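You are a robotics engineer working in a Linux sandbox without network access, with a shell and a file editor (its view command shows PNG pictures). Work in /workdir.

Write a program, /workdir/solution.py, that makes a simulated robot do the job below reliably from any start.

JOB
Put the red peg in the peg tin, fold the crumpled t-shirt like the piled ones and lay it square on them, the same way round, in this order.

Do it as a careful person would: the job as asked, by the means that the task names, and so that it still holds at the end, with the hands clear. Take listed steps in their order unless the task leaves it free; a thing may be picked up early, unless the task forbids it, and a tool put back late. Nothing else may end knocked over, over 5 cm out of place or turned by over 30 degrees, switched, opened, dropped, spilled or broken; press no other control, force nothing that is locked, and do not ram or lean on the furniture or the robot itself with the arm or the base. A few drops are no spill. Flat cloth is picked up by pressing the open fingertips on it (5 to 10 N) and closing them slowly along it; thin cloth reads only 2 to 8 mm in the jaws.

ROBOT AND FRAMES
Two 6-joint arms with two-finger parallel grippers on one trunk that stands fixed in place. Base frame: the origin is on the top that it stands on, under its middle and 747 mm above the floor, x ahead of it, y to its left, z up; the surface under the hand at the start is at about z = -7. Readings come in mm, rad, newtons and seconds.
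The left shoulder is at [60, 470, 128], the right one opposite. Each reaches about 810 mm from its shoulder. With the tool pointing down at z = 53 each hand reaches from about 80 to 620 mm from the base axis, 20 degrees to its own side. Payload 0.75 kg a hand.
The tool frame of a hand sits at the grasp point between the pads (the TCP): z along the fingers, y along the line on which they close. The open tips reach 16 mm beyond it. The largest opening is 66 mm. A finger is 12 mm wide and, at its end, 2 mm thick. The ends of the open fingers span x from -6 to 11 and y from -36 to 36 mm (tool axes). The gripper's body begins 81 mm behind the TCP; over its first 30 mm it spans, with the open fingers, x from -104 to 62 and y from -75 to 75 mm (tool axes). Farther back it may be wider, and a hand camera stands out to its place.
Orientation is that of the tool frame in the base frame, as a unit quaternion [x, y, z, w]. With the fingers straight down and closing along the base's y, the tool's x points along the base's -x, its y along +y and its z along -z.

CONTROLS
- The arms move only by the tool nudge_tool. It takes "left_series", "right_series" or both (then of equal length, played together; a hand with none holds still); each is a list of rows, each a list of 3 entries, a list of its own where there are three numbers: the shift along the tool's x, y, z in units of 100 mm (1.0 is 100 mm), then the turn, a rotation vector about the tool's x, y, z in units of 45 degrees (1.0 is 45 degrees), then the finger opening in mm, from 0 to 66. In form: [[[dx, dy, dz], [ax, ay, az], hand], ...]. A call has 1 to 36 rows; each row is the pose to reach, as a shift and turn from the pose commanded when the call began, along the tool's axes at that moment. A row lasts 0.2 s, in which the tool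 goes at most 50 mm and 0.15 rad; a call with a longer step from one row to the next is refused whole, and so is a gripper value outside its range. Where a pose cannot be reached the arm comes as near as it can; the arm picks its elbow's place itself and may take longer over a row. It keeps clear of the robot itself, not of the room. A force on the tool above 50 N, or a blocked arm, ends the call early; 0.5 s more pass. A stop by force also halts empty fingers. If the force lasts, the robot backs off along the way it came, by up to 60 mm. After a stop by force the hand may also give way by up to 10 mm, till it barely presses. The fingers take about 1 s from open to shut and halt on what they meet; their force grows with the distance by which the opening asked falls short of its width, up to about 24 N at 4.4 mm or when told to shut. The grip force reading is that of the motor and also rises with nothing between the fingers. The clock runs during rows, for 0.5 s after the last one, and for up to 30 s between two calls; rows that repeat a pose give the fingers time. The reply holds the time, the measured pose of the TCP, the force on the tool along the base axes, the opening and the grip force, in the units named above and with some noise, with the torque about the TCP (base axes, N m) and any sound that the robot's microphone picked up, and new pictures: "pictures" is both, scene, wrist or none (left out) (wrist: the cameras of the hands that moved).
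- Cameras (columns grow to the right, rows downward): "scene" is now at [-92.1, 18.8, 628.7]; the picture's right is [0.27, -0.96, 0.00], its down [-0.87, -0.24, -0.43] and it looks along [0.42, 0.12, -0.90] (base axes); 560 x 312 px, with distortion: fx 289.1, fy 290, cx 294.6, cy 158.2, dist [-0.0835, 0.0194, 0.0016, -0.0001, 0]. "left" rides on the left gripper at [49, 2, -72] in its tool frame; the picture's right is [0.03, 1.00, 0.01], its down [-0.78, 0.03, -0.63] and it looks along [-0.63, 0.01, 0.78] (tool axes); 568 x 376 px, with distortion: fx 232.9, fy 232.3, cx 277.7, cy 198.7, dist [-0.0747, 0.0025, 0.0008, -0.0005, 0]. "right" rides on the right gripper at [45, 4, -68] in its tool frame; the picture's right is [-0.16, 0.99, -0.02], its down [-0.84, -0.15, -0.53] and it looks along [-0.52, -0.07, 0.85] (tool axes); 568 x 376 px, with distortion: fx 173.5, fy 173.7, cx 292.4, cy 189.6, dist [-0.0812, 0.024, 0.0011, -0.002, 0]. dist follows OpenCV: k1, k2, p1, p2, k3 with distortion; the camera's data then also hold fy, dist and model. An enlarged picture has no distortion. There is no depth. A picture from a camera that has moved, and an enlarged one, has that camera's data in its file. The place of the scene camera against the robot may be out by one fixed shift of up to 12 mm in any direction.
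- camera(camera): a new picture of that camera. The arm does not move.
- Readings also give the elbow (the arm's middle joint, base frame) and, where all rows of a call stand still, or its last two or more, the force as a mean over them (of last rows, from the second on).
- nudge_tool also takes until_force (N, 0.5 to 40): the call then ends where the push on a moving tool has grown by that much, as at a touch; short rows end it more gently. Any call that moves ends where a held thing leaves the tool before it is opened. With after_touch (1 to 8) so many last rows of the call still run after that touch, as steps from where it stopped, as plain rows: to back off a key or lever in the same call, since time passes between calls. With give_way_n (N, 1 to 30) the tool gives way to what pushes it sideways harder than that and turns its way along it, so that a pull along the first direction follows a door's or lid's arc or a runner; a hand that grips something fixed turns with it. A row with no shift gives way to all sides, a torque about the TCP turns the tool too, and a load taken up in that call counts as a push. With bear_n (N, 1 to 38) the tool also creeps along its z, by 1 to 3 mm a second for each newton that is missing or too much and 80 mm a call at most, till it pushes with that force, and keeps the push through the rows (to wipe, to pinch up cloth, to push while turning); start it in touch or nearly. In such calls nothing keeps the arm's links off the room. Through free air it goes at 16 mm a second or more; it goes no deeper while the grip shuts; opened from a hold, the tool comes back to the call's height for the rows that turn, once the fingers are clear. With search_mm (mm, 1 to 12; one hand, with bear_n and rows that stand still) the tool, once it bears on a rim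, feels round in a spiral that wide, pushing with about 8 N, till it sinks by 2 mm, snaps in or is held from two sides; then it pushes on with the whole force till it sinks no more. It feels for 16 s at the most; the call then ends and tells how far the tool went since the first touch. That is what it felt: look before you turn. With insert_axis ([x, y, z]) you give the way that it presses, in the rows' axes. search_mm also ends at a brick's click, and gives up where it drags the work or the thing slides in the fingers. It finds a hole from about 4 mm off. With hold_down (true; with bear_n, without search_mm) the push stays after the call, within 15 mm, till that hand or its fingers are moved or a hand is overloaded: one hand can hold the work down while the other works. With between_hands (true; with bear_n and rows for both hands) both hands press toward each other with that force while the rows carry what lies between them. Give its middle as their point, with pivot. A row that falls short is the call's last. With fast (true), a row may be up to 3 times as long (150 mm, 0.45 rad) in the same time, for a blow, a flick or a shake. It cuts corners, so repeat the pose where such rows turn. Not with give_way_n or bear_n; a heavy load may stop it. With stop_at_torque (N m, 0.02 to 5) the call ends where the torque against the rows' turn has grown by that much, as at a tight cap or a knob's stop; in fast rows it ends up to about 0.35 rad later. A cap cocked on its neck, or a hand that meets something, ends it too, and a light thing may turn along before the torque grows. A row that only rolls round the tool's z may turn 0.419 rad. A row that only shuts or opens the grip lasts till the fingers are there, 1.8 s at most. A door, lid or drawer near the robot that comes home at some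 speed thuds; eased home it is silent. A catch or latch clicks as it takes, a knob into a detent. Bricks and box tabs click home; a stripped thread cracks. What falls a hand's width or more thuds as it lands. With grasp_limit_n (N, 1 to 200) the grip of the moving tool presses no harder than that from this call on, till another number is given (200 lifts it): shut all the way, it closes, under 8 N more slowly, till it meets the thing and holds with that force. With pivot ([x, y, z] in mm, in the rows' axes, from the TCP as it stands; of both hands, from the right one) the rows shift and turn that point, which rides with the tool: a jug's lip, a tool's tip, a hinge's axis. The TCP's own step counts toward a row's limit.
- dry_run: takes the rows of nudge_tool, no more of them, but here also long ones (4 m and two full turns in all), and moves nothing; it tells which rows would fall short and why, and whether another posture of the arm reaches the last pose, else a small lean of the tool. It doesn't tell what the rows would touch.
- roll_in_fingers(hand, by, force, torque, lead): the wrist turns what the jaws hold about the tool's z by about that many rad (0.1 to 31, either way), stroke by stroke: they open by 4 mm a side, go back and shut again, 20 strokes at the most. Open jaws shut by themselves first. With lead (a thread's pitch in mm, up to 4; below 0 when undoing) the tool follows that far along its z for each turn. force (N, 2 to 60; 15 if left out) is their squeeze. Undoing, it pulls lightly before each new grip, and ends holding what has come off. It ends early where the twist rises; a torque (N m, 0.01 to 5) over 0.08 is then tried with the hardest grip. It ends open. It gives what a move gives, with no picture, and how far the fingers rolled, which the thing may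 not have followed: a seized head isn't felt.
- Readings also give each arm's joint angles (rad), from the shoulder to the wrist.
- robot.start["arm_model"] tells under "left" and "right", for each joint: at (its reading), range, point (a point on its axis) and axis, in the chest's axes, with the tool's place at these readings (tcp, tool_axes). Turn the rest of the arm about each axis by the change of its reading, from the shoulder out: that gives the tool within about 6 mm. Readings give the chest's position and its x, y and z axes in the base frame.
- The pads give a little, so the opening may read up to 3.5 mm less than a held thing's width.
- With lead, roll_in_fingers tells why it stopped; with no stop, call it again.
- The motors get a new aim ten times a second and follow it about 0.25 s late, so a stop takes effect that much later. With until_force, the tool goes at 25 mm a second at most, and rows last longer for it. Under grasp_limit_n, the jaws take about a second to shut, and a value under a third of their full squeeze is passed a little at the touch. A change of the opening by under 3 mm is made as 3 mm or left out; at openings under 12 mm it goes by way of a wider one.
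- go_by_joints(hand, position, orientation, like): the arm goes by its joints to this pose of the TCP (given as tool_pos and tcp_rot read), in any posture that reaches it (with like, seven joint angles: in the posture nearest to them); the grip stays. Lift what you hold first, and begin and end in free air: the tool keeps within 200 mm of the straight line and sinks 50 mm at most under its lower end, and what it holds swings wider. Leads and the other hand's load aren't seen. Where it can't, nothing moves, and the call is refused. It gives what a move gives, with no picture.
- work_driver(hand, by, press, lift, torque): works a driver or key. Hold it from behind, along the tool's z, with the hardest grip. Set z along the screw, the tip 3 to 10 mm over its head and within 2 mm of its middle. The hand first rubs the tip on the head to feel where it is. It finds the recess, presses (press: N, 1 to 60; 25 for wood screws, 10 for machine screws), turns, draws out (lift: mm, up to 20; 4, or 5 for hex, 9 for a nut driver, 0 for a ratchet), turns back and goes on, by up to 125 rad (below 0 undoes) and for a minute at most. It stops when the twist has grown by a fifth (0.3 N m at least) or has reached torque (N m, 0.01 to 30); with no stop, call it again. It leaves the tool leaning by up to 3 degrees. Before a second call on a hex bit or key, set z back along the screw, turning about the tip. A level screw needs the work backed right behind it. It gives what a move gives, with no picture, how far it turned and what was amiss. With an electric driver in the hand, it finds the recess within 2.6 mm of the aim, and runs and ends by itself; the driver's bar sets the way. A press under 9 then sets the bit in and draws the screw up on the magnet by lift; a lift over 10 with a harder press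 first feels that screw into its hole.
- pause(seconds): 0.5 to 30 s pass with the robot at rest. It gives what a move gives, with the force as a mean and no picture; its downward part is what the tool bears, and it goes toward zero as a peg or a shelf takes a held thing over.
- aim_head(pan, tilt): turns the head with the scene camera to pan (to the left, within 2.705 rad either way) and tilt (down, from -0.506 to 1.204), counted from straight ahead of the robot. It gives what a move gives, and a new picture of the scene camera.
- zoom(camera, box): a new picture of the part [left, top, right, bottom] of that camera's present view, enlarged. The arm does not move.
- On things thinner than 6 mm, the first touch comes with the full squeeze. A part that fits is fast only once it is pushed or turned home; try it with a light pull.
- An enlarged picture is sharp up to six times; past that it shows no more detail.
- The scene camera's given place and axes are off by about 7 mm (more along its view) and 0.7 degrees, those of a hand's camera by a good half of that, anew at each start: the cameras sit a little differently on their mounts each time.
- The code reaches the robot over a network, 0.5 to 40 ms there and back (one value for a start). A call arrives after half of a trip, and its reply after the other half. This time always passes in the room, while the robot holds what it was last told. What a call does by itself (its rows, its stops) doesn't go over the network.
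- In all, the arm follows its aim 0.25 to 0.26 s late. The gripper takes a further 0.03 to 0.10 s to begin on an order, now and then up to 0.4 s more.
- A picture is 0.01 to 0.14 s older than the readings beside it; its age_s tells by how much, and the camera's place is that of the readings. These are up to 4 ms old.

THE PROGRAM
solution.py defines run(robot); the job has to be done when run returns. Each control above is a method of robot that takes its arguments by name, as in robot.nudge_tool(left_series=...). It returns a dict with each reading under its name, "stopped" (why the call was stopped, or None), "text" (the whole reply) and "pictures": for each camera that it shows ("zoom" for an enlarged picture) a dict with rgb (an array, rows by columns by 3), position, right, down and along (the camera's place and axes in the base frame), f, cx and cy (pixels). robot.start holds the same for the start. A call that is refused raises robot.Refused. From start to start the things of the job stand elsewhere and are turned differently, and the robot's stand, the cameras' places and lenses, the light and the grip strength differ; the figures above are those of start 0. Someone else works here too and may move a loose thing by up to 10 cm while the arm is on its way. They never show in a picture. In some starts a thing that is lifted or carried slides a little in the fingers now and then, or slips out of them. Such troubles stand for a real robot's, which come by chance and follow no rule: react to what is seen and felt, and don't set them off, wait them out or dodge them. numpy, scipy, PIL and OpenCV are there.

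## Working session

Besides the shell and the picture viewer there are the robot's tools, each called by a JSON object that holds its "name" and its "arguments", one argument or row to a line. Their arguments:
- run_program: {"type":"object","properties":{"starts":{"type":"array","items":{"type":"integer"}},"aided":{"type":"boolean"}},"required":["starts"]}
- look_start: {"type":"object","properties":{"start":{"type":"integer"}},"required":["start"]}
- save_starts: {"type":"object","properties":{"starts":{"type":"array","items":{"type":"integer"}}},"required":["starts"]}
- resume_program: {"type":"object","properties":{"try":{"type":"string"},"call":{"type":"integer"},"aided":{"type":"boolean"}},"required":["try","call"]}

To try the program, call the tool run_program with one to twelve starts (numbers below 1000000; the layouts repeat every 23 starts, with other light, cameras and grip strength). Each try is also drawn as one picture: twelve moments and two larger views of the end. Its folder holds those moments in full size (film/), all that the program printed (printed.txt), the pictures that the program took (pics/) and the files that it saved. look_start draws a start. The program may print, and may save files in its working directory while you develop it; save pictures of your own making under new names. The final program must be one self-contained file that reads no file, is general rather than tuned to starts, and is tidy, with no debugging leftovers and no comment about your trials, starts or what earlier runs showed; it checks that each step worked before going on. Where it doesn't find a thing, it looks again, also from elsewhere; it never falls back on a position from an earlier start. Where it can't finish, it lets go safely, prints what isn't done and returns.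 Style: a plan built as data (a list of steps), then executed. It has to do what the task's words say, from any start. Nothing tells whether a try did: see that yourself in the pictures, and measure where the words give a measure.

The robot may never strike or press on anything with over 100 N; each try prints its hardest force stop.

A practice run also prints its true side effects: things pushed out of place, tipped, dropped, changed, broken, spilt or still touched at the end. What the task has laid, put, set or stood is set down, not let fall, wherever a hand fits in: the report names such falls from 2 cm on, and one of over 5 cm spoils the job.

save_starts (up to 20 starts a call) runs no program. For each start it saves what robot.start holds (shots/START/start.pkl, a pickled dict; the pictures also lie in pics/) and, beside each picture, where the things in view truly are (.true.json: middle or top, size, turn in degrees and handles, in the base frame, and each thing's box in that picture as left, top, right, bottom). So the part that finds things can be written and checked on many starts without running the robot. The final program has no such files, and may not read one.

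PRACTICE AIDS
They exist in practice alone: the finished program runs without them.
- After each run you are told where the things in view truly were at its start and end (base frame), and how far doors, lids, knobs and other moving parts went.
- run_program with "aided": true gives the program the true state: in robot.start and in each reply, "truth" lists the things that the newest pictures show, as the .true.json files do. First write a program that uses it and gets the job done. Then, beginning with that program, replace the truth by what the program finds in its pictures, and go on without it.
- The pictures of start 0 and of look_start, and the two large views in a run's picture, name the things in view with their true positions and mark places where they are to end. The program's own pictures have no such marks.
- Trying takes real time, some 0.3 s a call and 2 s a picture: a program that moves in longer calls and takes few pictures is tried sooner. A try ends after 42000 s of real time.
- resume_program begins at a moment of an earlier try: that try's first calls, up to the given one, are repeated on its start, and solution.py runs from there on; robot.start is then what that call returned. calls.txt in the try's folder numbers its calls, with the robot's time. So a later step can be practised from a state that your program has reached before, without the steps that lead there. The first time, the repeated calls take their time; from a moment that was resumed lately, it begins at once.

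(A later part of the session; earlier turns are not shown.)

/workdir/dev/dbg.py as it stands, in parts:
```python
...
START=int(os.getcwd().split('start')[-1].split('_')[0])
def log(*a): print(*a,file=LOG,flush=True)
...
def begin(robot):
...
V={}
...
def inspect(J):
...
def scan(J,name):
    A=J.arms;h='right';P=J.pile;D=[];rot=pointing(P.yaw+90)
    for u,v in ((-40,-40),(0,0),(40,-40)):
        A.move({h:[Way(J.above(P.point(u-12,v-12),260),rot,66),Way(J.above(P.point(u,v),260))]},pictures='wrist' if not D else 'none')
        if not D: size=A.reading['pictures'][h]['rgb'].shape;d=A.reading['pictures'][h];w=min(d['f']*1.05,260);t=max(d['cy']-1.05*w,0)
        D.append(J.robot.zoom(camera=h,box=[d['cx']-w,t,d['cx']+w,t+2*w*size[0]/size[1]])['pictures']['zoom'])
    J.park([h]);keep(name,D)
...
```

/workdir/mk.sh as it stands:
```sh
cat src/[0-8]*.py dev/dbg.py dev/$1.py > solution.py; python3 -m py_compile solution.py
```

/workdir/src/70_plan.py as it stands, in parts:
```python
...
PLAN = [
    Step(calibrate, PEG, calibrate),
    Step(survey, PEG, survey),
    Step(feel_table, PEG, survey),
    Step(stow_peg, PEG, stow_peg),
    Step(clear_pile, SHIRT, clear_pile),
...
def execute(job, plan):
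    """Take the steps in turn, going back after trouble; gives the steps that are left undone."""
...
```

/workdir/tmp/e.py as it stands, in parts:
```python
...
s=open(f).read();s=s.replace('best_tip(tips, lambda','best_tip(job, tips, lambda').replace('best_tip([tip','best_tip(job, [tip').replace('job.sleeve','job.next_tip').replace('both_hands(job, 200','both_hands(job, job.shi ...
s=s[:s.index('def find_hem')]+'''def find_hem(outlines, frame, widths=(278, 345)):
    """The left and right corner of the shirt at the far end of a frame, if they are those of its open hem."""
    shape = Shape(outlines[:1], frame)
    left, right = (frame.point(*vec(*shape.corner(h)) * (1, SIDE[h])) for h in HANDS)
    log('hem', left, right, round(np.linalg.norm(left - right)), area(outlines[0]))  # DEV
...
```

```bash
cd /workdir && cat src/50_spread.py src/70_plan.py dev/dbg.py
```

```text
# ---------------------------------------------------------------- steps: spreading the shirt

HALF_LENGTH, HALF_BODY, HALF_SPAN = 222.0, 155.0, 235.0  # of the spread shirt
HEM_HOLD, SLEEVE_HOLD = 120.0, 200.0  # half the distance between hands that hold the shirt taut
WORK_REGION = ((30, -220), (615, 420))


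def see_shirt(job, *heights, region=WORK_REGION):
    view = job.view(region)
    outlines = loose_cloth(view, job.pile, *heights)
    top(view, traceback.extract_stack()[-2].name, lines=outlines)  # DEV
    if not outlines:
        raise Trouble("cannot see the shirt")
    return outlines


def see_face(job, height):
    """Outline of the shirt that lies spread, and the middle of its print if that shows."""
    view = job.view(WORK_REGION)
    outlines = loose_cloth(view, job.pile, height)[:1]
    top(view, traceback.extract_stack()[-2].name, lines=outlines)  # DEV
    if not outlines:
        raise Trouble("cannot see the shirt")
    return outlines, find_print(view, outlines[0], height + 4)


def clear_frame(job, wish, shifts, yaws, places, widths, way=(0, 1)):
    """The frame near `wish` in which cloth of these half widths at these places keeps off other things."""
    things = [(outline, weight) for (outline, _), weight in zip(job.obstacles(), (3, 2, 1))]
    border = [(u, side * np.interp(u, places, widths))
              for u in range(places[0], places[-1], 12) for side in (-1, -0.5, 0, 1)]

    def cost(frame):
        points = [frame.point(*uv) for uv in border]
        overlap = sum(weight * max(0, *(depth_in(thing, p) + 10 for p in points)) for thing, weight in things)
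        return overlap + 0.8 * abs(frame.yaw - wish.yaw) + 0.25 * np.linalg.norm(frame.centre - wish.centre)

    return min((Box(wish.centre + shift * vec(*way), wish.yaw + yaw) for shift in shifts for yaw in yaws), key=cost)


def level_grip(job, hand, xy, yaw, opening, wish=0):
    """A pose whose fingertips close level with the table, across `yaw`, leaning about as wished."""
    if not job.is_free(xy):
        raise Trouble("the shirt lies too near to something else")
    for lean in sorted(range(-44, 45, 4), key=lambda lean: abs(lean - wish)):
        tip, rot = job.above(xy, 0), pointing(yaw, lean)
        if job.has_room(tip, rot) and all(job.arms.reaches(hand, tip + z * UP, rot) for z in (-5, 70)):
            return Way(tip, rot, opening)
    return Way(job.above(xy, 0), job.arms.leaning(hand, job.above(xy, 70)).rot, opening)


def both_hands(job, frame, half, path, yaw=None):
    """Ways for two hands that stay `half` either side of a frame's axis, through (u, height, least lean)."""
    return {h: [job.arms.leaning(h, job.above(frame.point(u, SIDE[h] * half), z), yaw, lean)
                for u, z, lean in path] for h in HANDS}


def best_tip(job, tips, merit):
    tips = [tip for tip in tips if job.is_free(tip.point - 20 * tip.outward) and job.is_free(tip.point - 30 * tip.outward)]
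    if not tips:
        raise Trouble("no tip of the shirt sticks out")
    return max(tips, key=lambda tip: merit(tip.point))


def take_sleeves(job):
    """Lift the shirt by a sleeve or the tip that sticks out most, and take the tip that then trails on the table."""
    arms = job.arms
    outlines = see_shirt(job, 8, region=TABLE)
    tips, middle = tips_of(outlines[0]), middle_of(outlines[0])
    if job.next_tip is None:
        tip = best_tip(job, tips, lambda p: np.linalg.norm(p - middle) + 0.4 * (p - middle) @ direction(-45))
    else:
        tip = best_tip(job, tips, lambda p: -np.linalg.norm(p - job.next_tip))
    if V.get('wrong') and not job.lifts: tip = best_tip(job, tips, lambda p: p @ direction(V['wrong']))  # DEV
    yaw = wrap(heading(tip.outward) + 30, 180) - 30
    job.pinch({"left": level_grip(job, "left", tip.point - 25 * tip.outward, yaw, 40)}, outlines,
              steps=[-10 * tip.outward] * 2)
    job.lifts += 1
    job.carry({"left": [arms.leaning("left", job.above(tip.point + (20, 20), 150), yaw),
                        arms.leaning("left", (300, 120, 362), -30, 30), arms.leaning("left", (400, 90, 510), -30, 50),
                        arms.leaning("left", (415, 90, 455), -30, 50), arms.leaning("left", (500, 120, 319), -30, 45)]})
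    tips = tips_of(see_shirt(job, 8, region=((200, -80), (560, 300)))[0], 60)
    tip = best_tip(job, [tip for tip in tips if tip.point[0] < 500], lambda p: p @ direction(155))
    if V.get('lobe') and job.lifts == 1: tip = best_tip(job, [tip for tip in tips if tip.point[0] < 500], lambda p: p @ direction(V['lobe']))  # DEV
    yaw = np.clip(heading(-tip.outward), 20, 90)
    job.pinch({"right": level_grip(job, "right", tip.point - 22 * tip.outward, yaw, 38)},
              steps=[-10 * tip.outward] * 2, force=5, stages=1)


def lay_by_sleeves(job, half=SLEEVE_HOLD):
    """Stretch the shirt between the hands and draw it onto the table, so that its hem lies flat."""
    job.shirt = clear_frame(job, Box(vec(200, 70), 0), range(-40, 120, 5), (0, 4, 8, 12),
                            (-50, 40, 55, 300), (HALF_SPAN, HALF_SPAN, HALF_BODY + 10, HALF_BODY + 10))
    path = (340, 364, 45), (272, 270, 30), (150, 132, 10), (68, 54, 0), (0, 44, 0)
    job.carry(both_hands(job, job.shirt, half, path))
    job.arms.grip(HANDS, 40)
    job.park()
    job.next_tip = job.shirt.point(0, HALF_SPAN if job.lifts % 2 else -HALF_SPAN)


def pinch_sleeves(job, outlines, sleeves):
    """Pinch a tip with each hand; gives half the distance at which the hands hold the shirt taut."""
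    span = np.linalg.norm(sleeves["left"].point - sleeves["right"].point)
    if span < 300:
        raise Trouble("no second sleeve shows")
    job.pinch({h: level_grip(job, h, tip.point - 28 * tip.outward, job.arms.bearing(h, tip.point), 36)
               for h, tip in sleeves.items()}, outlines, steps=[-14 * sleeves[h].outward for h in HANDS], force=5, stages=1)
    return min(span / 2 - 10, SLEEVE_HOLD)


def find_hem(outlines, frame):
    """The left and right corner of the shirt at the far end of a frame, if they are those of its open hem."""
    shape = Shape(outlines[:1], frame)
    left, right = (frame.point(*vec(*shape.corner(h)) * (1, SIDE[h])) for h in HANDS)
    log('hem', left, right, round(np.linalg.norm(left - right)), area(outlines[0]))  # DEV
    straight = abs(wrap(heading(left - right) - 90 - frame.yaw)) < 22 and abs(depth_in(outlines[0], (left + right) / 2)) < 28
    return (left, right) if straight and 278 < np.linalg.norm(left - right) < 345 else None


def open_hem(job):
    """While a hand had a corner of the hem, the second sleeve lies ahead: lay the shirt again by both sleeves."""
    for _ in range(3):
        outlines = see_shirt(job, 3)
        if area(outlines[0]) < 75000:
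            raise Trouble("the shirt has not opened")
        if find_hem(outlines, job.shirt):
            return
        tips, (ahead, left), middle = tips_of(outlines[0]), job.shirt.axes, middle_of(outlines[0])
        sleeves = {h: best_tip(job, tips, lambda p: p @ (SIDE[h] * left - 0.3 * ahead)) for h in HANDS}
        free = best_tip(job, tips, lambda p: p @ ahead + 0.4 * abs((p - middle) @ left))
        sleeves["left" if (free.point - middle) @ left > 0 else "right"] = free
        lay_by_sleeves(job, pinch_sleeves(job, outlines, sleeves))


def take_hem(job):
    """Take the shirt by the corners of its hem and lift it."""
    frame, outlines = job.shirt, see_shirt(job, 3)
    corners = find_hem(outlines, frame)
    if not corners:
        raise Trouble("the hem does not lie open")
    yaw = heading(corners[0] - corners[1]) - 90
    job.pinch({h: level_grip(job, h, Box(corner, yaw).point(-24, -SIDE[h] * 22), yaw, 42)
               for h, corner in zip(HANDS, corners)}, outlines, (2.6, 2.6), [-7 * direction(yaw)] * 2)
    job.carry(both_hands(job, frame, HEM_HOLD, [(210, 250, 10), (110, 478, 55)], frame.yaw))


def lay_by_hem(job):
    """Lay the shirt that hangs by its hem out flat, collar ahead, and brush the fingers off its corners."""
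    arms = job.arms
    job.shirt = lane = clear_frame(job, Box(vec(345, 95), 0), range(-50, 70, 5), (-4, 0, 4),
                                   (-215, 25, 45, 130, 200), (HALF_BODY + 10, HALF_BODY + 10, 210, 220, 110))
    far = min(190, 190 - 0.9 * (lane.point(190, 0)[1] - 130))
    job.carry(both_hands(job, lane, HEM_HOLD, [(far - 12, 470, 60)], lane.yaw), speed=150)
    path = (far, 428, 60), (far - 40, 395, 50), (-12, 212, 10), (-160, 62, 0), (-218, 20, 0)
    job.carry(both_hands(job, lane, HEM_HOLD, path, lane.yaw))
    arms.grip(HANDS, 22)
    arms.move({h: Way(arms.aim[h].tip + at(SIDE[h] * 22 * lane.axes[1], 4)) for h in HANDS})
    job.park()


def outermost_tips(job, outlines, left, right):
    """For each hand the tip that lies farthest toward its heading."""
    tips = tips_of(outlines[0])
    return {h: best_tip(job, tips, lambda p: p @ direction(toward)) for h, toward in zip(HANDS, (left, right))}


def turn_face_up(job):
    """If the shirt lies face down, set it down crosswise, let the hands change sleeves, and spread it again."""
    arms = job.arms
    outlines, chest = see_face(job, 3)
    if V.get('flip'): V['flip'] -= 1; chest = None  # DEV
    if chest is not None:
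        return
    half = pinch_sleeves(job, outlines, outermost_tips(job, outlines, 65, -65)) - 8
    path = ((420, 90), 0, 200), ((360, 80), 25, 300), ((340, 70), 55, 300), ((335, 50), 82, 270), ((335, 80), 82, 30)
    job.carry({h: [arms.leaning(h, job.above(Box(vec(*centre), yaw).point(0, SIDE[h] * half), z), yaw - 25 * SIDE[h])
                   for centre, yaw, z in path] for h in HANDS})
    arms.grip(HANDS, 40)
    job.park()
    outlines = see_shirt(job, 8, 28)
    lay_by_sleeves(job, pinch_sleeves(job, outlines, outermost_tips(job, outlines, -8, 172)))
    for step in (open_hem, take_hem, lay_by_hem):
        step(job)


# ---------------------------------------------------------------- the plan

Step = namedtuple("Step", "do part again_from tries", defaults=(6,))
PEG, SHIRT = "putting the red peg in the tin", "folding the t-shirt neatly onto the pile"
PLAN = [
    Step(calibrate, PEG, calibrate),
    Step(survey, PEG, survey),
    Step(feel_table, PEG, survey),
    Step(stow_peg, PEG, stow_peg),
    Step(clear_pile, SHIRT, clear_pile),
    Step(survey, SHIRT, survey),
    Step(take_sleeves, SHIRT, clear_pile),
    Step(lay_by_sleeves, SHIRT, clear_pile),
    Step(open_hem, SHIRT, clear_pile, 14),
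    Step(take_hem, SHIRT, clear_pile, 10),
    Step(lay_by_hem, SHIRT, clear_pile),
    Step(turn_face_up, SHIRT, clear_pile),
    Step(fold_in_half, SHIRT, clear_pile),
    Step(smooth_shoulders, SHIRT, clear_pile),
    Step(locate_pile, SHIRT, locate_pile),
    Step(take_crease, SHIRT, clear_pile),
    Step(lay_on_pile, SHIRT, clear_pile),
    Step(pat_packet, SHIRT, pat_packet),
    Step(check_packet, SHIRT, clear_pile, 3),
]


def execute(job, plan):
    """Take the steps in turn, going back after trouble; gives the steps that are left undone."""
    place, failures = 0, Counter()
    while place < len(plan):
        step = plan[place]
        if job.arms.reading['t'] > V.get('cap', 400) and step.do not in (lay_on_pile, pat_packet, check_packet): break  # DEV
        try:
            step.do(job)
            mark(job, step.do.__name__)  # DEV
            place += 1
        except (Trouble, job.robot.Refused) as trouble:
            print(f"{step.do.__name__}: {trouble}")
            log('TROUBLE', step.do.__name__, trouble)  # DEV
            job.let_go()
            failures[step] += 1
            if failures[step] == step.tries:
                break
            while not isinstance(trouble, Miss) and plan[place].do is not step.again_from:
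                place -= 1
    return plan[place:]


def run(robot):
    for part in dict.fromkeys(step.part for step in execute(Job(robot), PLAN)):
        print("Not done:", part)

import os,time,pickle,glob,traceback
np.set_printoptions(precision=1,suppress=True,linewidth=200)
T0=time.time();LOG=open('log.txt','w');TRUTH={};NCALL=[0];REC=[];JOB=[None];NS=[0]
START=int(os.getcwd().split('start')[-1].split('_')[0])
def log(*a): print(*a,file=LOG,flush=True)
class Spy:
    def __init__(s,r):
        s.r=r;s.Refused=r.Refused;s.start=r.start;s.note(r.start)
    def note(s,r):
        for t in r.get('truth',[]):
            if 'centre' in t: TRUTH[t['name']+('2' if t['name'].startswith('folded') and t['centre'][2]<16 else '')]=t
    def __getattr__(s,n):
        def f(**k):
            r=getattr(s.r,n)(**k);NCALL[0]+=1;s.note(r);J=JOB[0]
            if n in('nudge_tool','go_by_joints') and J:
                hs=[h for h in HANDS if h+'_series' in k or k.get('hand')==h];old=J.arms.reading;J.arms.reading=r
                ex=[l[:110] for l in r['text'].split('\n') if not l.startswith(('left_','right_','chest','head','t:','left joints','right joints','stops so'))]
                st=[f.name for f in traceback.extract_stack()[:-1] if f.name not in('play','move','<module>','run','go','_run_code','_run_module_code','run_path','_run_module_as_main')]
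                log(f"#{NCALL[0]} t={r['t']}",'>'.join(st[-2:]),*[f"{h[0]}{J.arms.tip(h).round().astype(int)} o{r[h+'_opening']} F{np.round(r[h+'_contact_force']).astype(int)}" for h in hs],ex or '');J.arms.reading=old
            return r
        return f
def shirt(): return TRUTH.get('green t-shirt')
def tshirt(msg=''):
    t=shirt()
    if t: log('   shirt',msg,np.array(t['own_corners']+[t['neck']]).astype(int).tolist(),t['lies_open'],t['top_z'])
def keep(name,obj):
    NS[0]+=1;pickle.dump((obj,dict(TRUTH),state(JOB[0])),open(f'k_{NS[0]:02d}_{name}.pkl','wb'))
def top(v,name,z=3,lines=(),pts=()):
    im=v.above(v.picture.rgb[:,:,::-1],z).astype('uint8');px=lambda q:np.round((np.asarray(q)[...,:2]-v.low)/GRID).astype('int32')[...,::-1]
    for a in range(-100,700,100):
        for c in range(-400,500,100): cv2.circle(im,px(vec(a,c)).tolist(),2 if a==300 or c==0 else 1,(255,255,0),-1)
    t=shirt()
    for q in (t['own_corners']+[t['neck']] if t else ()): cv2.circle(im,px(q).tolist(),2,(0,0,255),-1)
    for l in lines: cv2.polylines(im,[px(l)],True,(0,255,255),1)
    for q in pts: cv2.circle(im,px(q).tolist(),3,(255,0,255),1)
    keep(name,(v.picture.data,(v.low,v.xy[-1,-1]+1)));cv2.imwrite(f'top_{NS[0]:02d}_{name}.png',im[::-1,::-1]);tshirt(name)
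def state(J):
    A=J.arms
    return ({k:(('Box',tuple(v)) if isinstance(v,Box) else v) for k,v in J.__dict__.items() if k not in('robot','arms')},{h:tuple(w) for h,w in A.aim.items()},A.offset,{k:v for k,v in A.reading.items() if k not in('pictures','truth')},NCALL[0])
def mark(J,name):
    J.arms.reading=J.robot.pause(seconds=0.5);r=J.arms.reading
    pickle.dump(state(J),open('/workdir/aims/s%d_%.0f_%d.pkl'%(START,r['t']*10,time.time()*1000),'wb'));log(f'== {name}: resume at call {NCALL[0]} t={r["t"]} real={time.time()-T0:.0f}')
def begin(robot):
    robot=Spy(robot);r=robot.start
    if 'arm_model' not in r: r['arm_model']=pickle.load(open('/workdir/shots/0/start.pkl','rb'))['arm_model']
    J=JOB[0]=Job(robot)
    for f in sorted(glob.glob('/workdir/aims/s%d_*'%START),key=os.path.getmtime) if r['t']>0 else ():
        d,aim,off,q,n=pickle.load(open(f,'rb'))
        if abs(q['t']-r['t'])<0.35 and all(np.abs(np.array(q[h+'_tool_pos'])-r[h+'_tool_pos']).max()<1.5 for h in HANDS):
            J.__dict__.update({k:(Box(*v[1]) if isinstance(v,tuple) and len(v)==2 and isinstance(v[0],str) else v) for k,v in d.items()});J.arms.aim={h:Way(*w) for h,w in aim.items()};J.arms.offset=off;NCALL[0]=n;log('restored',n)
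    return J
def go(J,*steps):
    for s in steps:
        for i in range(3):
            try: s(J);break
            except Trouble as e:
                print('TROUBLE',s.__name__,e);log('TROUBLE',s.__name__,e);mark(J,'trouble')
                if i==2 or max(J.arms.tip(h)[2] for h in HANDS)>40: return False
                J.arms.grip(HANDS,30);J.park()
        mark(J,s.__name__)
    return True
V={}
def profile(job,shape):
    r=lambda x:int(round(x)) if np.isfinite(x) else -1
    us=range(int(shape.points[:,0].min()),int(shape.points[:,0].max())-15,30)
    log('   prof',np.round(job.shirt.centre),round(job.shirt.yaw,1),*[h[0]+str([r(shape.side(h,u,u+30)) for u in us]) for h in HANDS],*[str([r(shape.end(w,v-15,v+15)) for v in (130,90,53,0,-53,-90,-130)]) for w in (1,-1)])
def inspect(J):
    A=J.arms;P=J.pile._replace(yaw=wrap(J.pile.yaw,180));h='left';xy=vec(max(P.point(200,0)[0],200),P.centre[1]+170);b=heading(P.centre-xy)
    for lean in (65,70,60,75,55,50,40,35):
        if A.reaches(h,J.above(xy,115),pointing(b,lean,b)): break
    A.move({h:[Way(at(xy+(60,90),190),pointing(b+30,10,b),66),Way(J.above(xy+(20,20),150),pointing(b,lean,b)),Way(J.above(xy,115))]})
    d=J.robot.camera(camera=h)['pictures'][h];c=Picture(d).project(J.above(P.centre,50))
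    c=np.clip(c,(140,93),(428,283))
    im=J.robot.zoom(camera=h,box=[c[0]-139,c[1]-92,c[0]+139,c[1]+92])['pictures']['zoom']['rgb']
    A.move({h:[Way(J.above(xy+(20,20),150)),Way(at(xy+(60,90),190),pointing(b+30,10,b))]});J.park([h])
    NS[0]+=1;cv2.imwrite(f'top_{NS[0]:02d}_side.png',cv2.resize(im[::-1,::-1,::-1],(420,278),interpolation=cv2.INTER_AREA))
def scan(J,name):
    A=J.arms;h='right';P=J.pile;D=[];rot=pointing(P.yaw+90)
    for u,v in ((-40,-40),(0,0),(40,-40)):
        A.move({h:[Way(J.above(P.point(u-12,v-12),260),rot,66),Way(J.above(P.point(u,v),260))]},pictures='wrist' if not D else 'none')
        if not D: size=A.reading['pictures'][h]['rgb'].shape;d=A.reading['pictures'][h];w=min(d['f']*1.05,260);t=max(d['cy']-1.05*w,0)
        D.append(J.robot.zoom(camera=h,box=[d['cx']-w,t,d['cx']+w,t+2*w*size[0]/size[1]])['pictures']['zoom'])
    J.park([h]);keep(name,D)
def pat(J):
    A=J.arms;P=J.pile;h='right'
    def note(n): J.view(around(P.centre,190));log('   pat',n,shirt()['top_z']-J.table,shirt()['centre'][2]-J.table)
    note('before')
    for u,v in ((55,-60),(-55,-60),(-70,0),(-55,55)):
        A.move({h:[Way(J.above(P.point(u,v),135),pointing(P.yaw+90),56),Way(J.above(P.point(u,v),88))]})
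        A.bear(h,rows=14,force=9);A.move({h:Way(A.aim[h].tip+70*UP)})
    J.park([h]);note('after')
```

```bash
cd /workdir && cat src/60_fold.py
```

```text
# ---------------------------------------------------------------- steps: folding

STIFF = 18.0  # how far pinched cloth stands out of the jaws before it hangs
PRINT_TO_FOLD, PRINT_TO_COLLAR = 95.0, 133.0
HALF_PILE = (114.0, 94.0)
PATS = ((70, -38), (0, -38), (-72, -38), (-76, 38), (0, 38), (70, 38))
CREASE_LEAN = {"left": -24, "right": 24}  # keeps the bodies of the hands apart


def see_front(job, height):
    """Outline of the shirt that lies face up, and a frame on its print."""
    outlines, chest = see_face(job, height)
    if chest is None:
        raise Trouble("the shirt does not lie face up")
    return outlines, Box(chest, job.shirt.yaw)


def crease_hold(job, hand, point, yaw, lean, roll=0.0, stiff=STIFF):
    """A pose that holds a crease along `yaw` and lets the cloth hang from `point`; None if out of reach.

    The hand rolls about the crease, and gives up some of its lean along it, as little as reach and trunk allow.
    """
    tilts = [(l, r) for l in range(lean - 16, lean + 17, 8) for r in range(-85, 86, 5)]
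    for l, r in sorted(tilts, key=lambda t: 5 * (t[0] - lean) ** 2 + (t[1] - roll) ** 2):
        rot = Rotation.from_rotvec(np.radians(r) * at(direction(yaw), 0)) * pointing(yaw, l)
        tip = point - stiff * (UP + rot.apply(UP)) * (1, 1, 0.3)
        if job.arms.reaches(hand, tip, rot) and trunk_gap(tip, rot) > 14:
            if abs(l - lean) > 8 or abs(r - roll) > 30: log('tilt', hand, np.round(point), lean, l, roll, r)  # DEV
            return Way(tip, rot)
    return None


def nearest_hold(job, hand, point, *how):
    """A crease hold at `point`, or as little nearer to the shoulder as it takes."""
    back = unit(at(job.arms.shoulder[hand] - point, 0))
    for short in range(0, 70, 5):
        way = crease_hold(job, hand, point + short * back, *how)
        if way:
            if short: log('short', hand, short)  # DEV
            return way
    raise Trouble(f"the {hand} hand cannot reach {np.round(point)}")


def fold_in_half(job):
    """Lift the shirt by its waist and lay it down so that the lower half trails under the upper."""
    arms, bite, inset = job.arms, V.get('wbite', 46), 27
    outlines, flat = see_front(job, 3)
    for _ in range(2):
        shape = Shape(outlines, flat)
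        hips = flat.point(-170, (shape.side("left", -230, -110) - shape.side("right", -230, -110)) / 2)
        flat = flat._replace(yaw=heading(flat.centre - hips))
    shape = Shape(outlines, flat)
    left, right = (shape.side(h, -125, -75) for h in HANDS)
    if not 235 < left + right < 350:
        raise Trouble("the shirt does not lie flat")
    collar = np.clip(shape.end(1, -80, 80, 70), 100, 122)
    flat = flat._replace(centre=flat.point((collar - HALF_LENGTH - PRINT_TO_FOLD) / 2, (left - right) / 2))
    half = (left + right) / 2 - inset
    job.shirt = flat  # DEV
    job.pinch({h: level_grip(job, h, flat.point(0, SIDE[h] * half), flat.yaw - SIDE[h] * 90, bite, 8) for h in HANDS},
              outlines, (2.6, 2.6))

    job.shirt = goal = clear_frame(job, Box(vec(225, 35), 50), range(0, 31, 5), (0, 3),
                                   (-5, 20, 120, 220), (HALF_BODY + 5, 200, HALF_SPAN, HALF_BODY), (-1, 1))
    run_up = V.get('run', 265)
    between = Box((flat.centre + goal.point(run_up, 0)) / 2, (flat.yaw + goal.yaw) / 2)

    def ways(path):
        return {h: [nearest_hold(job, h, job.above(frame.point(u, SIDE[h] * half), z), frame.yaw - SIDE[h] * 90, 8)
                    for frame, u, z in path] for h in HANDS}

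    half = np.clip(HALF_BODY + 8 - inset, half + 5, half + 24)
    job.carry(ways([(flat, 0, 120), (flat, 0, 250), (between, 0, 262), (goal, run_up + 4, 250)]), speed=170)
    top(job.view(WORK_REGION), 'halfhang')  # DEV
    path = (run_up, 218), (run_up - 105, 160), (105, 92), (58, 38), (bite / 2 - 4, 10)
    job.carry(ways([(goal, u, z) for u, z in path]), speed=150)
    arms.grip(HANDS, 20)
    arms.move({h: Way(arms.aim[h].tip + at(-22 * goal.axes[0], 14)) for h in HANDS}, speed=100)
    job.park()


def smooth_shoulders(job):
    """Stroke the sleeves of the halved shirt outward, which takes the pleats out of its shoulders."""
    arms, frame = job.arms, job.shirt
    outlines, chest = see_front(job, 6)
    shape, grips, slides = Shape(outlines, frame), {}, {}
    for hand in HANDS:
        cuff = shape.side(hand, 60, 170, 75)
        v = SIDE[hand] * (cuff - 24)
        u = np.clip((shape.end(1, v - 5, v + 5) + shape.end(-1, v - 5, v + 5)) / 2 + 10, 90, 135)
        if not job.is_free(frame.point(u, v)):
            return
        grips[hand] = level_grip(job, hand, frame.point(u, v), frame.yaw, 44)
        short = HALF_SPAN - cuff + SIDE[hand] * frame.local(chest.centre)[1]
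        slides[hand] = at(np.clip(short, 9, 35) * vec(0.25, SIDE[hand]) @ frame.axes, 0)
        log('   pull', hand, round(u), round(cuff), round(short))  # DEV
    job.hover(grips, 10)
    for hand in HANDS:
        arms.bear(hand)
    arms.wipe(slides)
    job.park()


def take_crease(job):
    """Pinch all layers of the halved shirt at both ends of its left crease."""
    outlines, shirt = see_front(job, 6)
    shape = Shape(outlines, shirt)
    slope = (shape.end(-1, -115, -55) - shape.end(-1, 55, 115)) / 170
    shirt = shirt._replace(yaw=shirt.yaw + np.degrees(slope))
    fold = Shape(outlines, shirt).end(-1, 60, 115)
    if abs(fold + PRINT_TO_FOLD) > 30:
        raise Trouble("the shirt is not folded at its waist")
    length = PRINT_TO_COLLAR - fold
    shirt = Box(shirt.point(fold + length / 2, 0), shirt.yaw)
    log('   length', round(length), round(shirt.yaw))  # DEV
    places = {"left": (length / 2 - V.get('back', 54), V.get('crl', 104)), "right": (20 - length / 2, V.get('crr', 100))}
    held = job.pinch({h: level_grip(job, h, shirt.point(*places[h]), shirt.yaw, 50, CREASE_LEAN[h]) for h in HANDS},
                     outlines, (5.3, 3.6), vec((-12, 14), (3, 14)) @ shirt.axes, 9)
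    job.shirt = shirt
    job.crease = {h: shirt.local(held[h])[0] + SIDE[h] * V.get('spread', 6) / 2 for h in HANDS}


def crease_ways(job, path, stiff=STIFF):
    """Ways for the hands that hold the crease, through (frame, v, height over the pile, left roll, right roll)."""
    return {h: [nearest_hold(job, h, job.above(frame.point(job.crease[h] + 8, v), PILE_HEIGHT + z),
                             frame.yaw, CREASE_LEAN[h], rolls[i], stiff) for frame, v, z, *rolls in path]
            for i, h in enumerate(HANDS)}


def drape(job, start, side, behind):
    """Let the hanging shirt down on the pile: to the right until its side trails under, then over to the left.

    The sleeve touches down with the hands at v = `start`, the side seam with them at `side` and `behind` the middle.
    """
    pile = job.pile

    def askew(part, skew=0):
        return Box(pile.point(-behind * part, 0), pile.yaw + skew)

    job.carry(crease_ways(job, [(askew(0.3), start, 365, -60, 0), (askew(0.3), start, 342, -60, 0)]), speed=120)
    top(job.view(around(pile.centre, 190)), 'over', 45, lines=[pile.outline])  # DEV
    swing = min(V.get('swing', -84), side - 10)
    job.carry(crease_ways(job, [(askew(0.5, 3), start, 325, -60, 0), (askew(1, 9), side, 235, -60, 0),
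                                (askew(1, 6), (side + 2 * swing) / 3, 185, -60, 0)]), speed=120, as_measured=True)
    job.carry(crease_ways(job, [(askew(1, 4), swing, 153, -60, 0), (askew(0.8, 3), -58, 134, -55, 0),
                                (askew(0.6, 2), -28, 117, -50, 0), (askew(0.4), 2, 93, -45, -10),
                                (askew(0.2), 36, 64, -45, -20)]), speed=120, as_measured=True)
    job.carry(crease_ways(job, [(pile, 75, 26, -45, -35)], 0), speed=100)


def see_packet(job):
    """The edges of the cloth on the pile, and the middle of its print if that shows."""
    view = job.view(around(job.pile.centre, 190))
    top(view, 'final' if job.on_pile else 'laid', 63, lines=[job.pile.outline])  # DEV
    outlines = [outline for outline in view.footprints(view.cloth(), PILE_HEIGHT + 22) if area(outline) > 1000]
    if not outlines:
        raise Trouble("cannot see the pile")
    return Shape(outlines, job.pile), find_print(view, outlines[0], PILE_HEIGHT + 26)


def drape_error(job):
    """How far the shoulder, the side and the collar end of the held shirt lie beyond where they should."""
    packet, _ = see_packet(job)
    shoulder, side = (packet.side("right", *stretch) - HALF_PILE[1] for stretch in ((30, 80), (-55, -10)))
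    hidden = side < -24  # by the forearm, as not even the pile shows
    return vec(shoulder, shoulder if hidden else side, packet.end(1, -85, -25, 80) - HALF_PILE[0]) + 2


def lay_on_pile(job):
    """Carry the halved shirt by its crease and drape it on the pile, until its free edges lie on the pile's."""
    arms, shirt, pile = job.arms, job.shirt, job.pile
    job.carry(crease_ways(job, [(shirt, 70, 90, 0, 0), (shirt, 30, 290, -20, 0), (Box(vec(260, -65), 35), 0, 345, -50, 0),
                                (Box(vec(205, pile.centre[1]), 5), 30, 350, -60, 0), (pile, 30, 355, -60, 0)]), speed=170)
    aims = vec(72, -56, 10)
    for tolerance in V.get('tol', (11, 14)) + (np.inf,):
        drape(job, *aims)
        over = drape_error(job)
        log('   drape', aims.round(), 'over', over.round(), [arms.opening(h) for h in HANDS])  # DEV
        if np.abs(over).max() < tolerance:
            break
        aims += np.clip(over * (1.5, 1.5, 1.0), -32, 32)
        job.carry(crease_ways(job, [(pile, 40, 110, -45, 0), (pile, 0, 230, -60, 0), (pile, 30, 365, -60, 0)]), speed=170)
    arms.grip(HANDS, 20)
    job.on_pile = True
    job.guide(crease_ways(job, [(pile, 95, 50, -45, -30), (pile, 80, 90, -45, 0), (pile, 30, 140, -50, 0)], 0), speed=100)
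    arms.move({"left": arms.leaning("left", (330, 60, 190)), "right": arms.leaning("right", (200, -200, 190))})
    job.park()


def pat_packet(job):
    """Press the folds of the laid shirt flat with the open fingertips."""
    arms, pile = job.arms, job.pile
    for place in PATS:
        over = job.above(pile.point(*place), PILE_HEIGHT)
        if not arms.move({"right": [Way(over + 80 * UP, pointing(pile.yaw), 58), Way(over + 42 * UP)]}):
            raise Miss("the hand did not get to its place")
        arms.bear("right", rows=14, force=V.get('pat', 6))
        arms.move({"right": Way(over + 80 * UP)}, speed=120)
    job.park(["right"])


def check_packet(job):
    """Check that the shirt lies square on the pile."""
    packet, chest = see_packet(job)
    length, width = HALF_PILE
    overhang = {"front": packet.end(1, -width, width, 97) - length, "rear": -packet.end(-1, -width, width, 97) - length,
                "right": packet.side("right", -length, length, 97) - width,
                "left": packet.side("left", -length, length, 97) - width - 4}
    log('   overhang', {k: round(v) for k, v in overhang.items()}, chest is not None and job.pile.local(chest).round())  # DEV
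    if V.get('reject'): V['reject'] -= 1; raise Trouble('test')  # DEV
    for edge, over in overhang.items():
        if not -22 < over < 19:
            raise Trouble(f"the shirt's {edge} edge is {abs(over):.0f} mm off the pile's")
    if chest is None or (np.abs(job.pile.local(chest) - (-15, -5)) > 27).any():
        raise Trouble("the shirt is not folded about its middle")


def clear_pile(job):
    """Take the shirt off the pile again, if it has been laid there badly."""
    if job.on_pile:
        shoulder = job.above(job.pile.point(60, -50), PILE_HEIGHT + 18)
        job.pinch({"right": Way(shoulder, pointing(job.pile.yaw + 60), 44)}, force=5, stages=1)
        job.on_pile = False
        job.let_go()
```

```bash
cd /workdir && cat > dev/f3.py <<'E'
S={n:{} for n in range(529,541)}
def run(robot):
    V.update(cap=330);V.update(S[START]);log(V)
    J=begin(robot)
    PLAN[-1]=PLAN[-1]._replace(tries=1)
    if V.get('flip'):
        k=[s.do for s in PLAN].index(turn_face_up);PLAN.insert(k,PLAN[k])
    execute(J,PLAN)
    if J.on_pile: scan(J,'scan');inspect(J)
E
sh mk.sh f3 && mkdir -p tmp/src_057 && cp src/*.py tmp/src_057/
```

```text
(no output)
```

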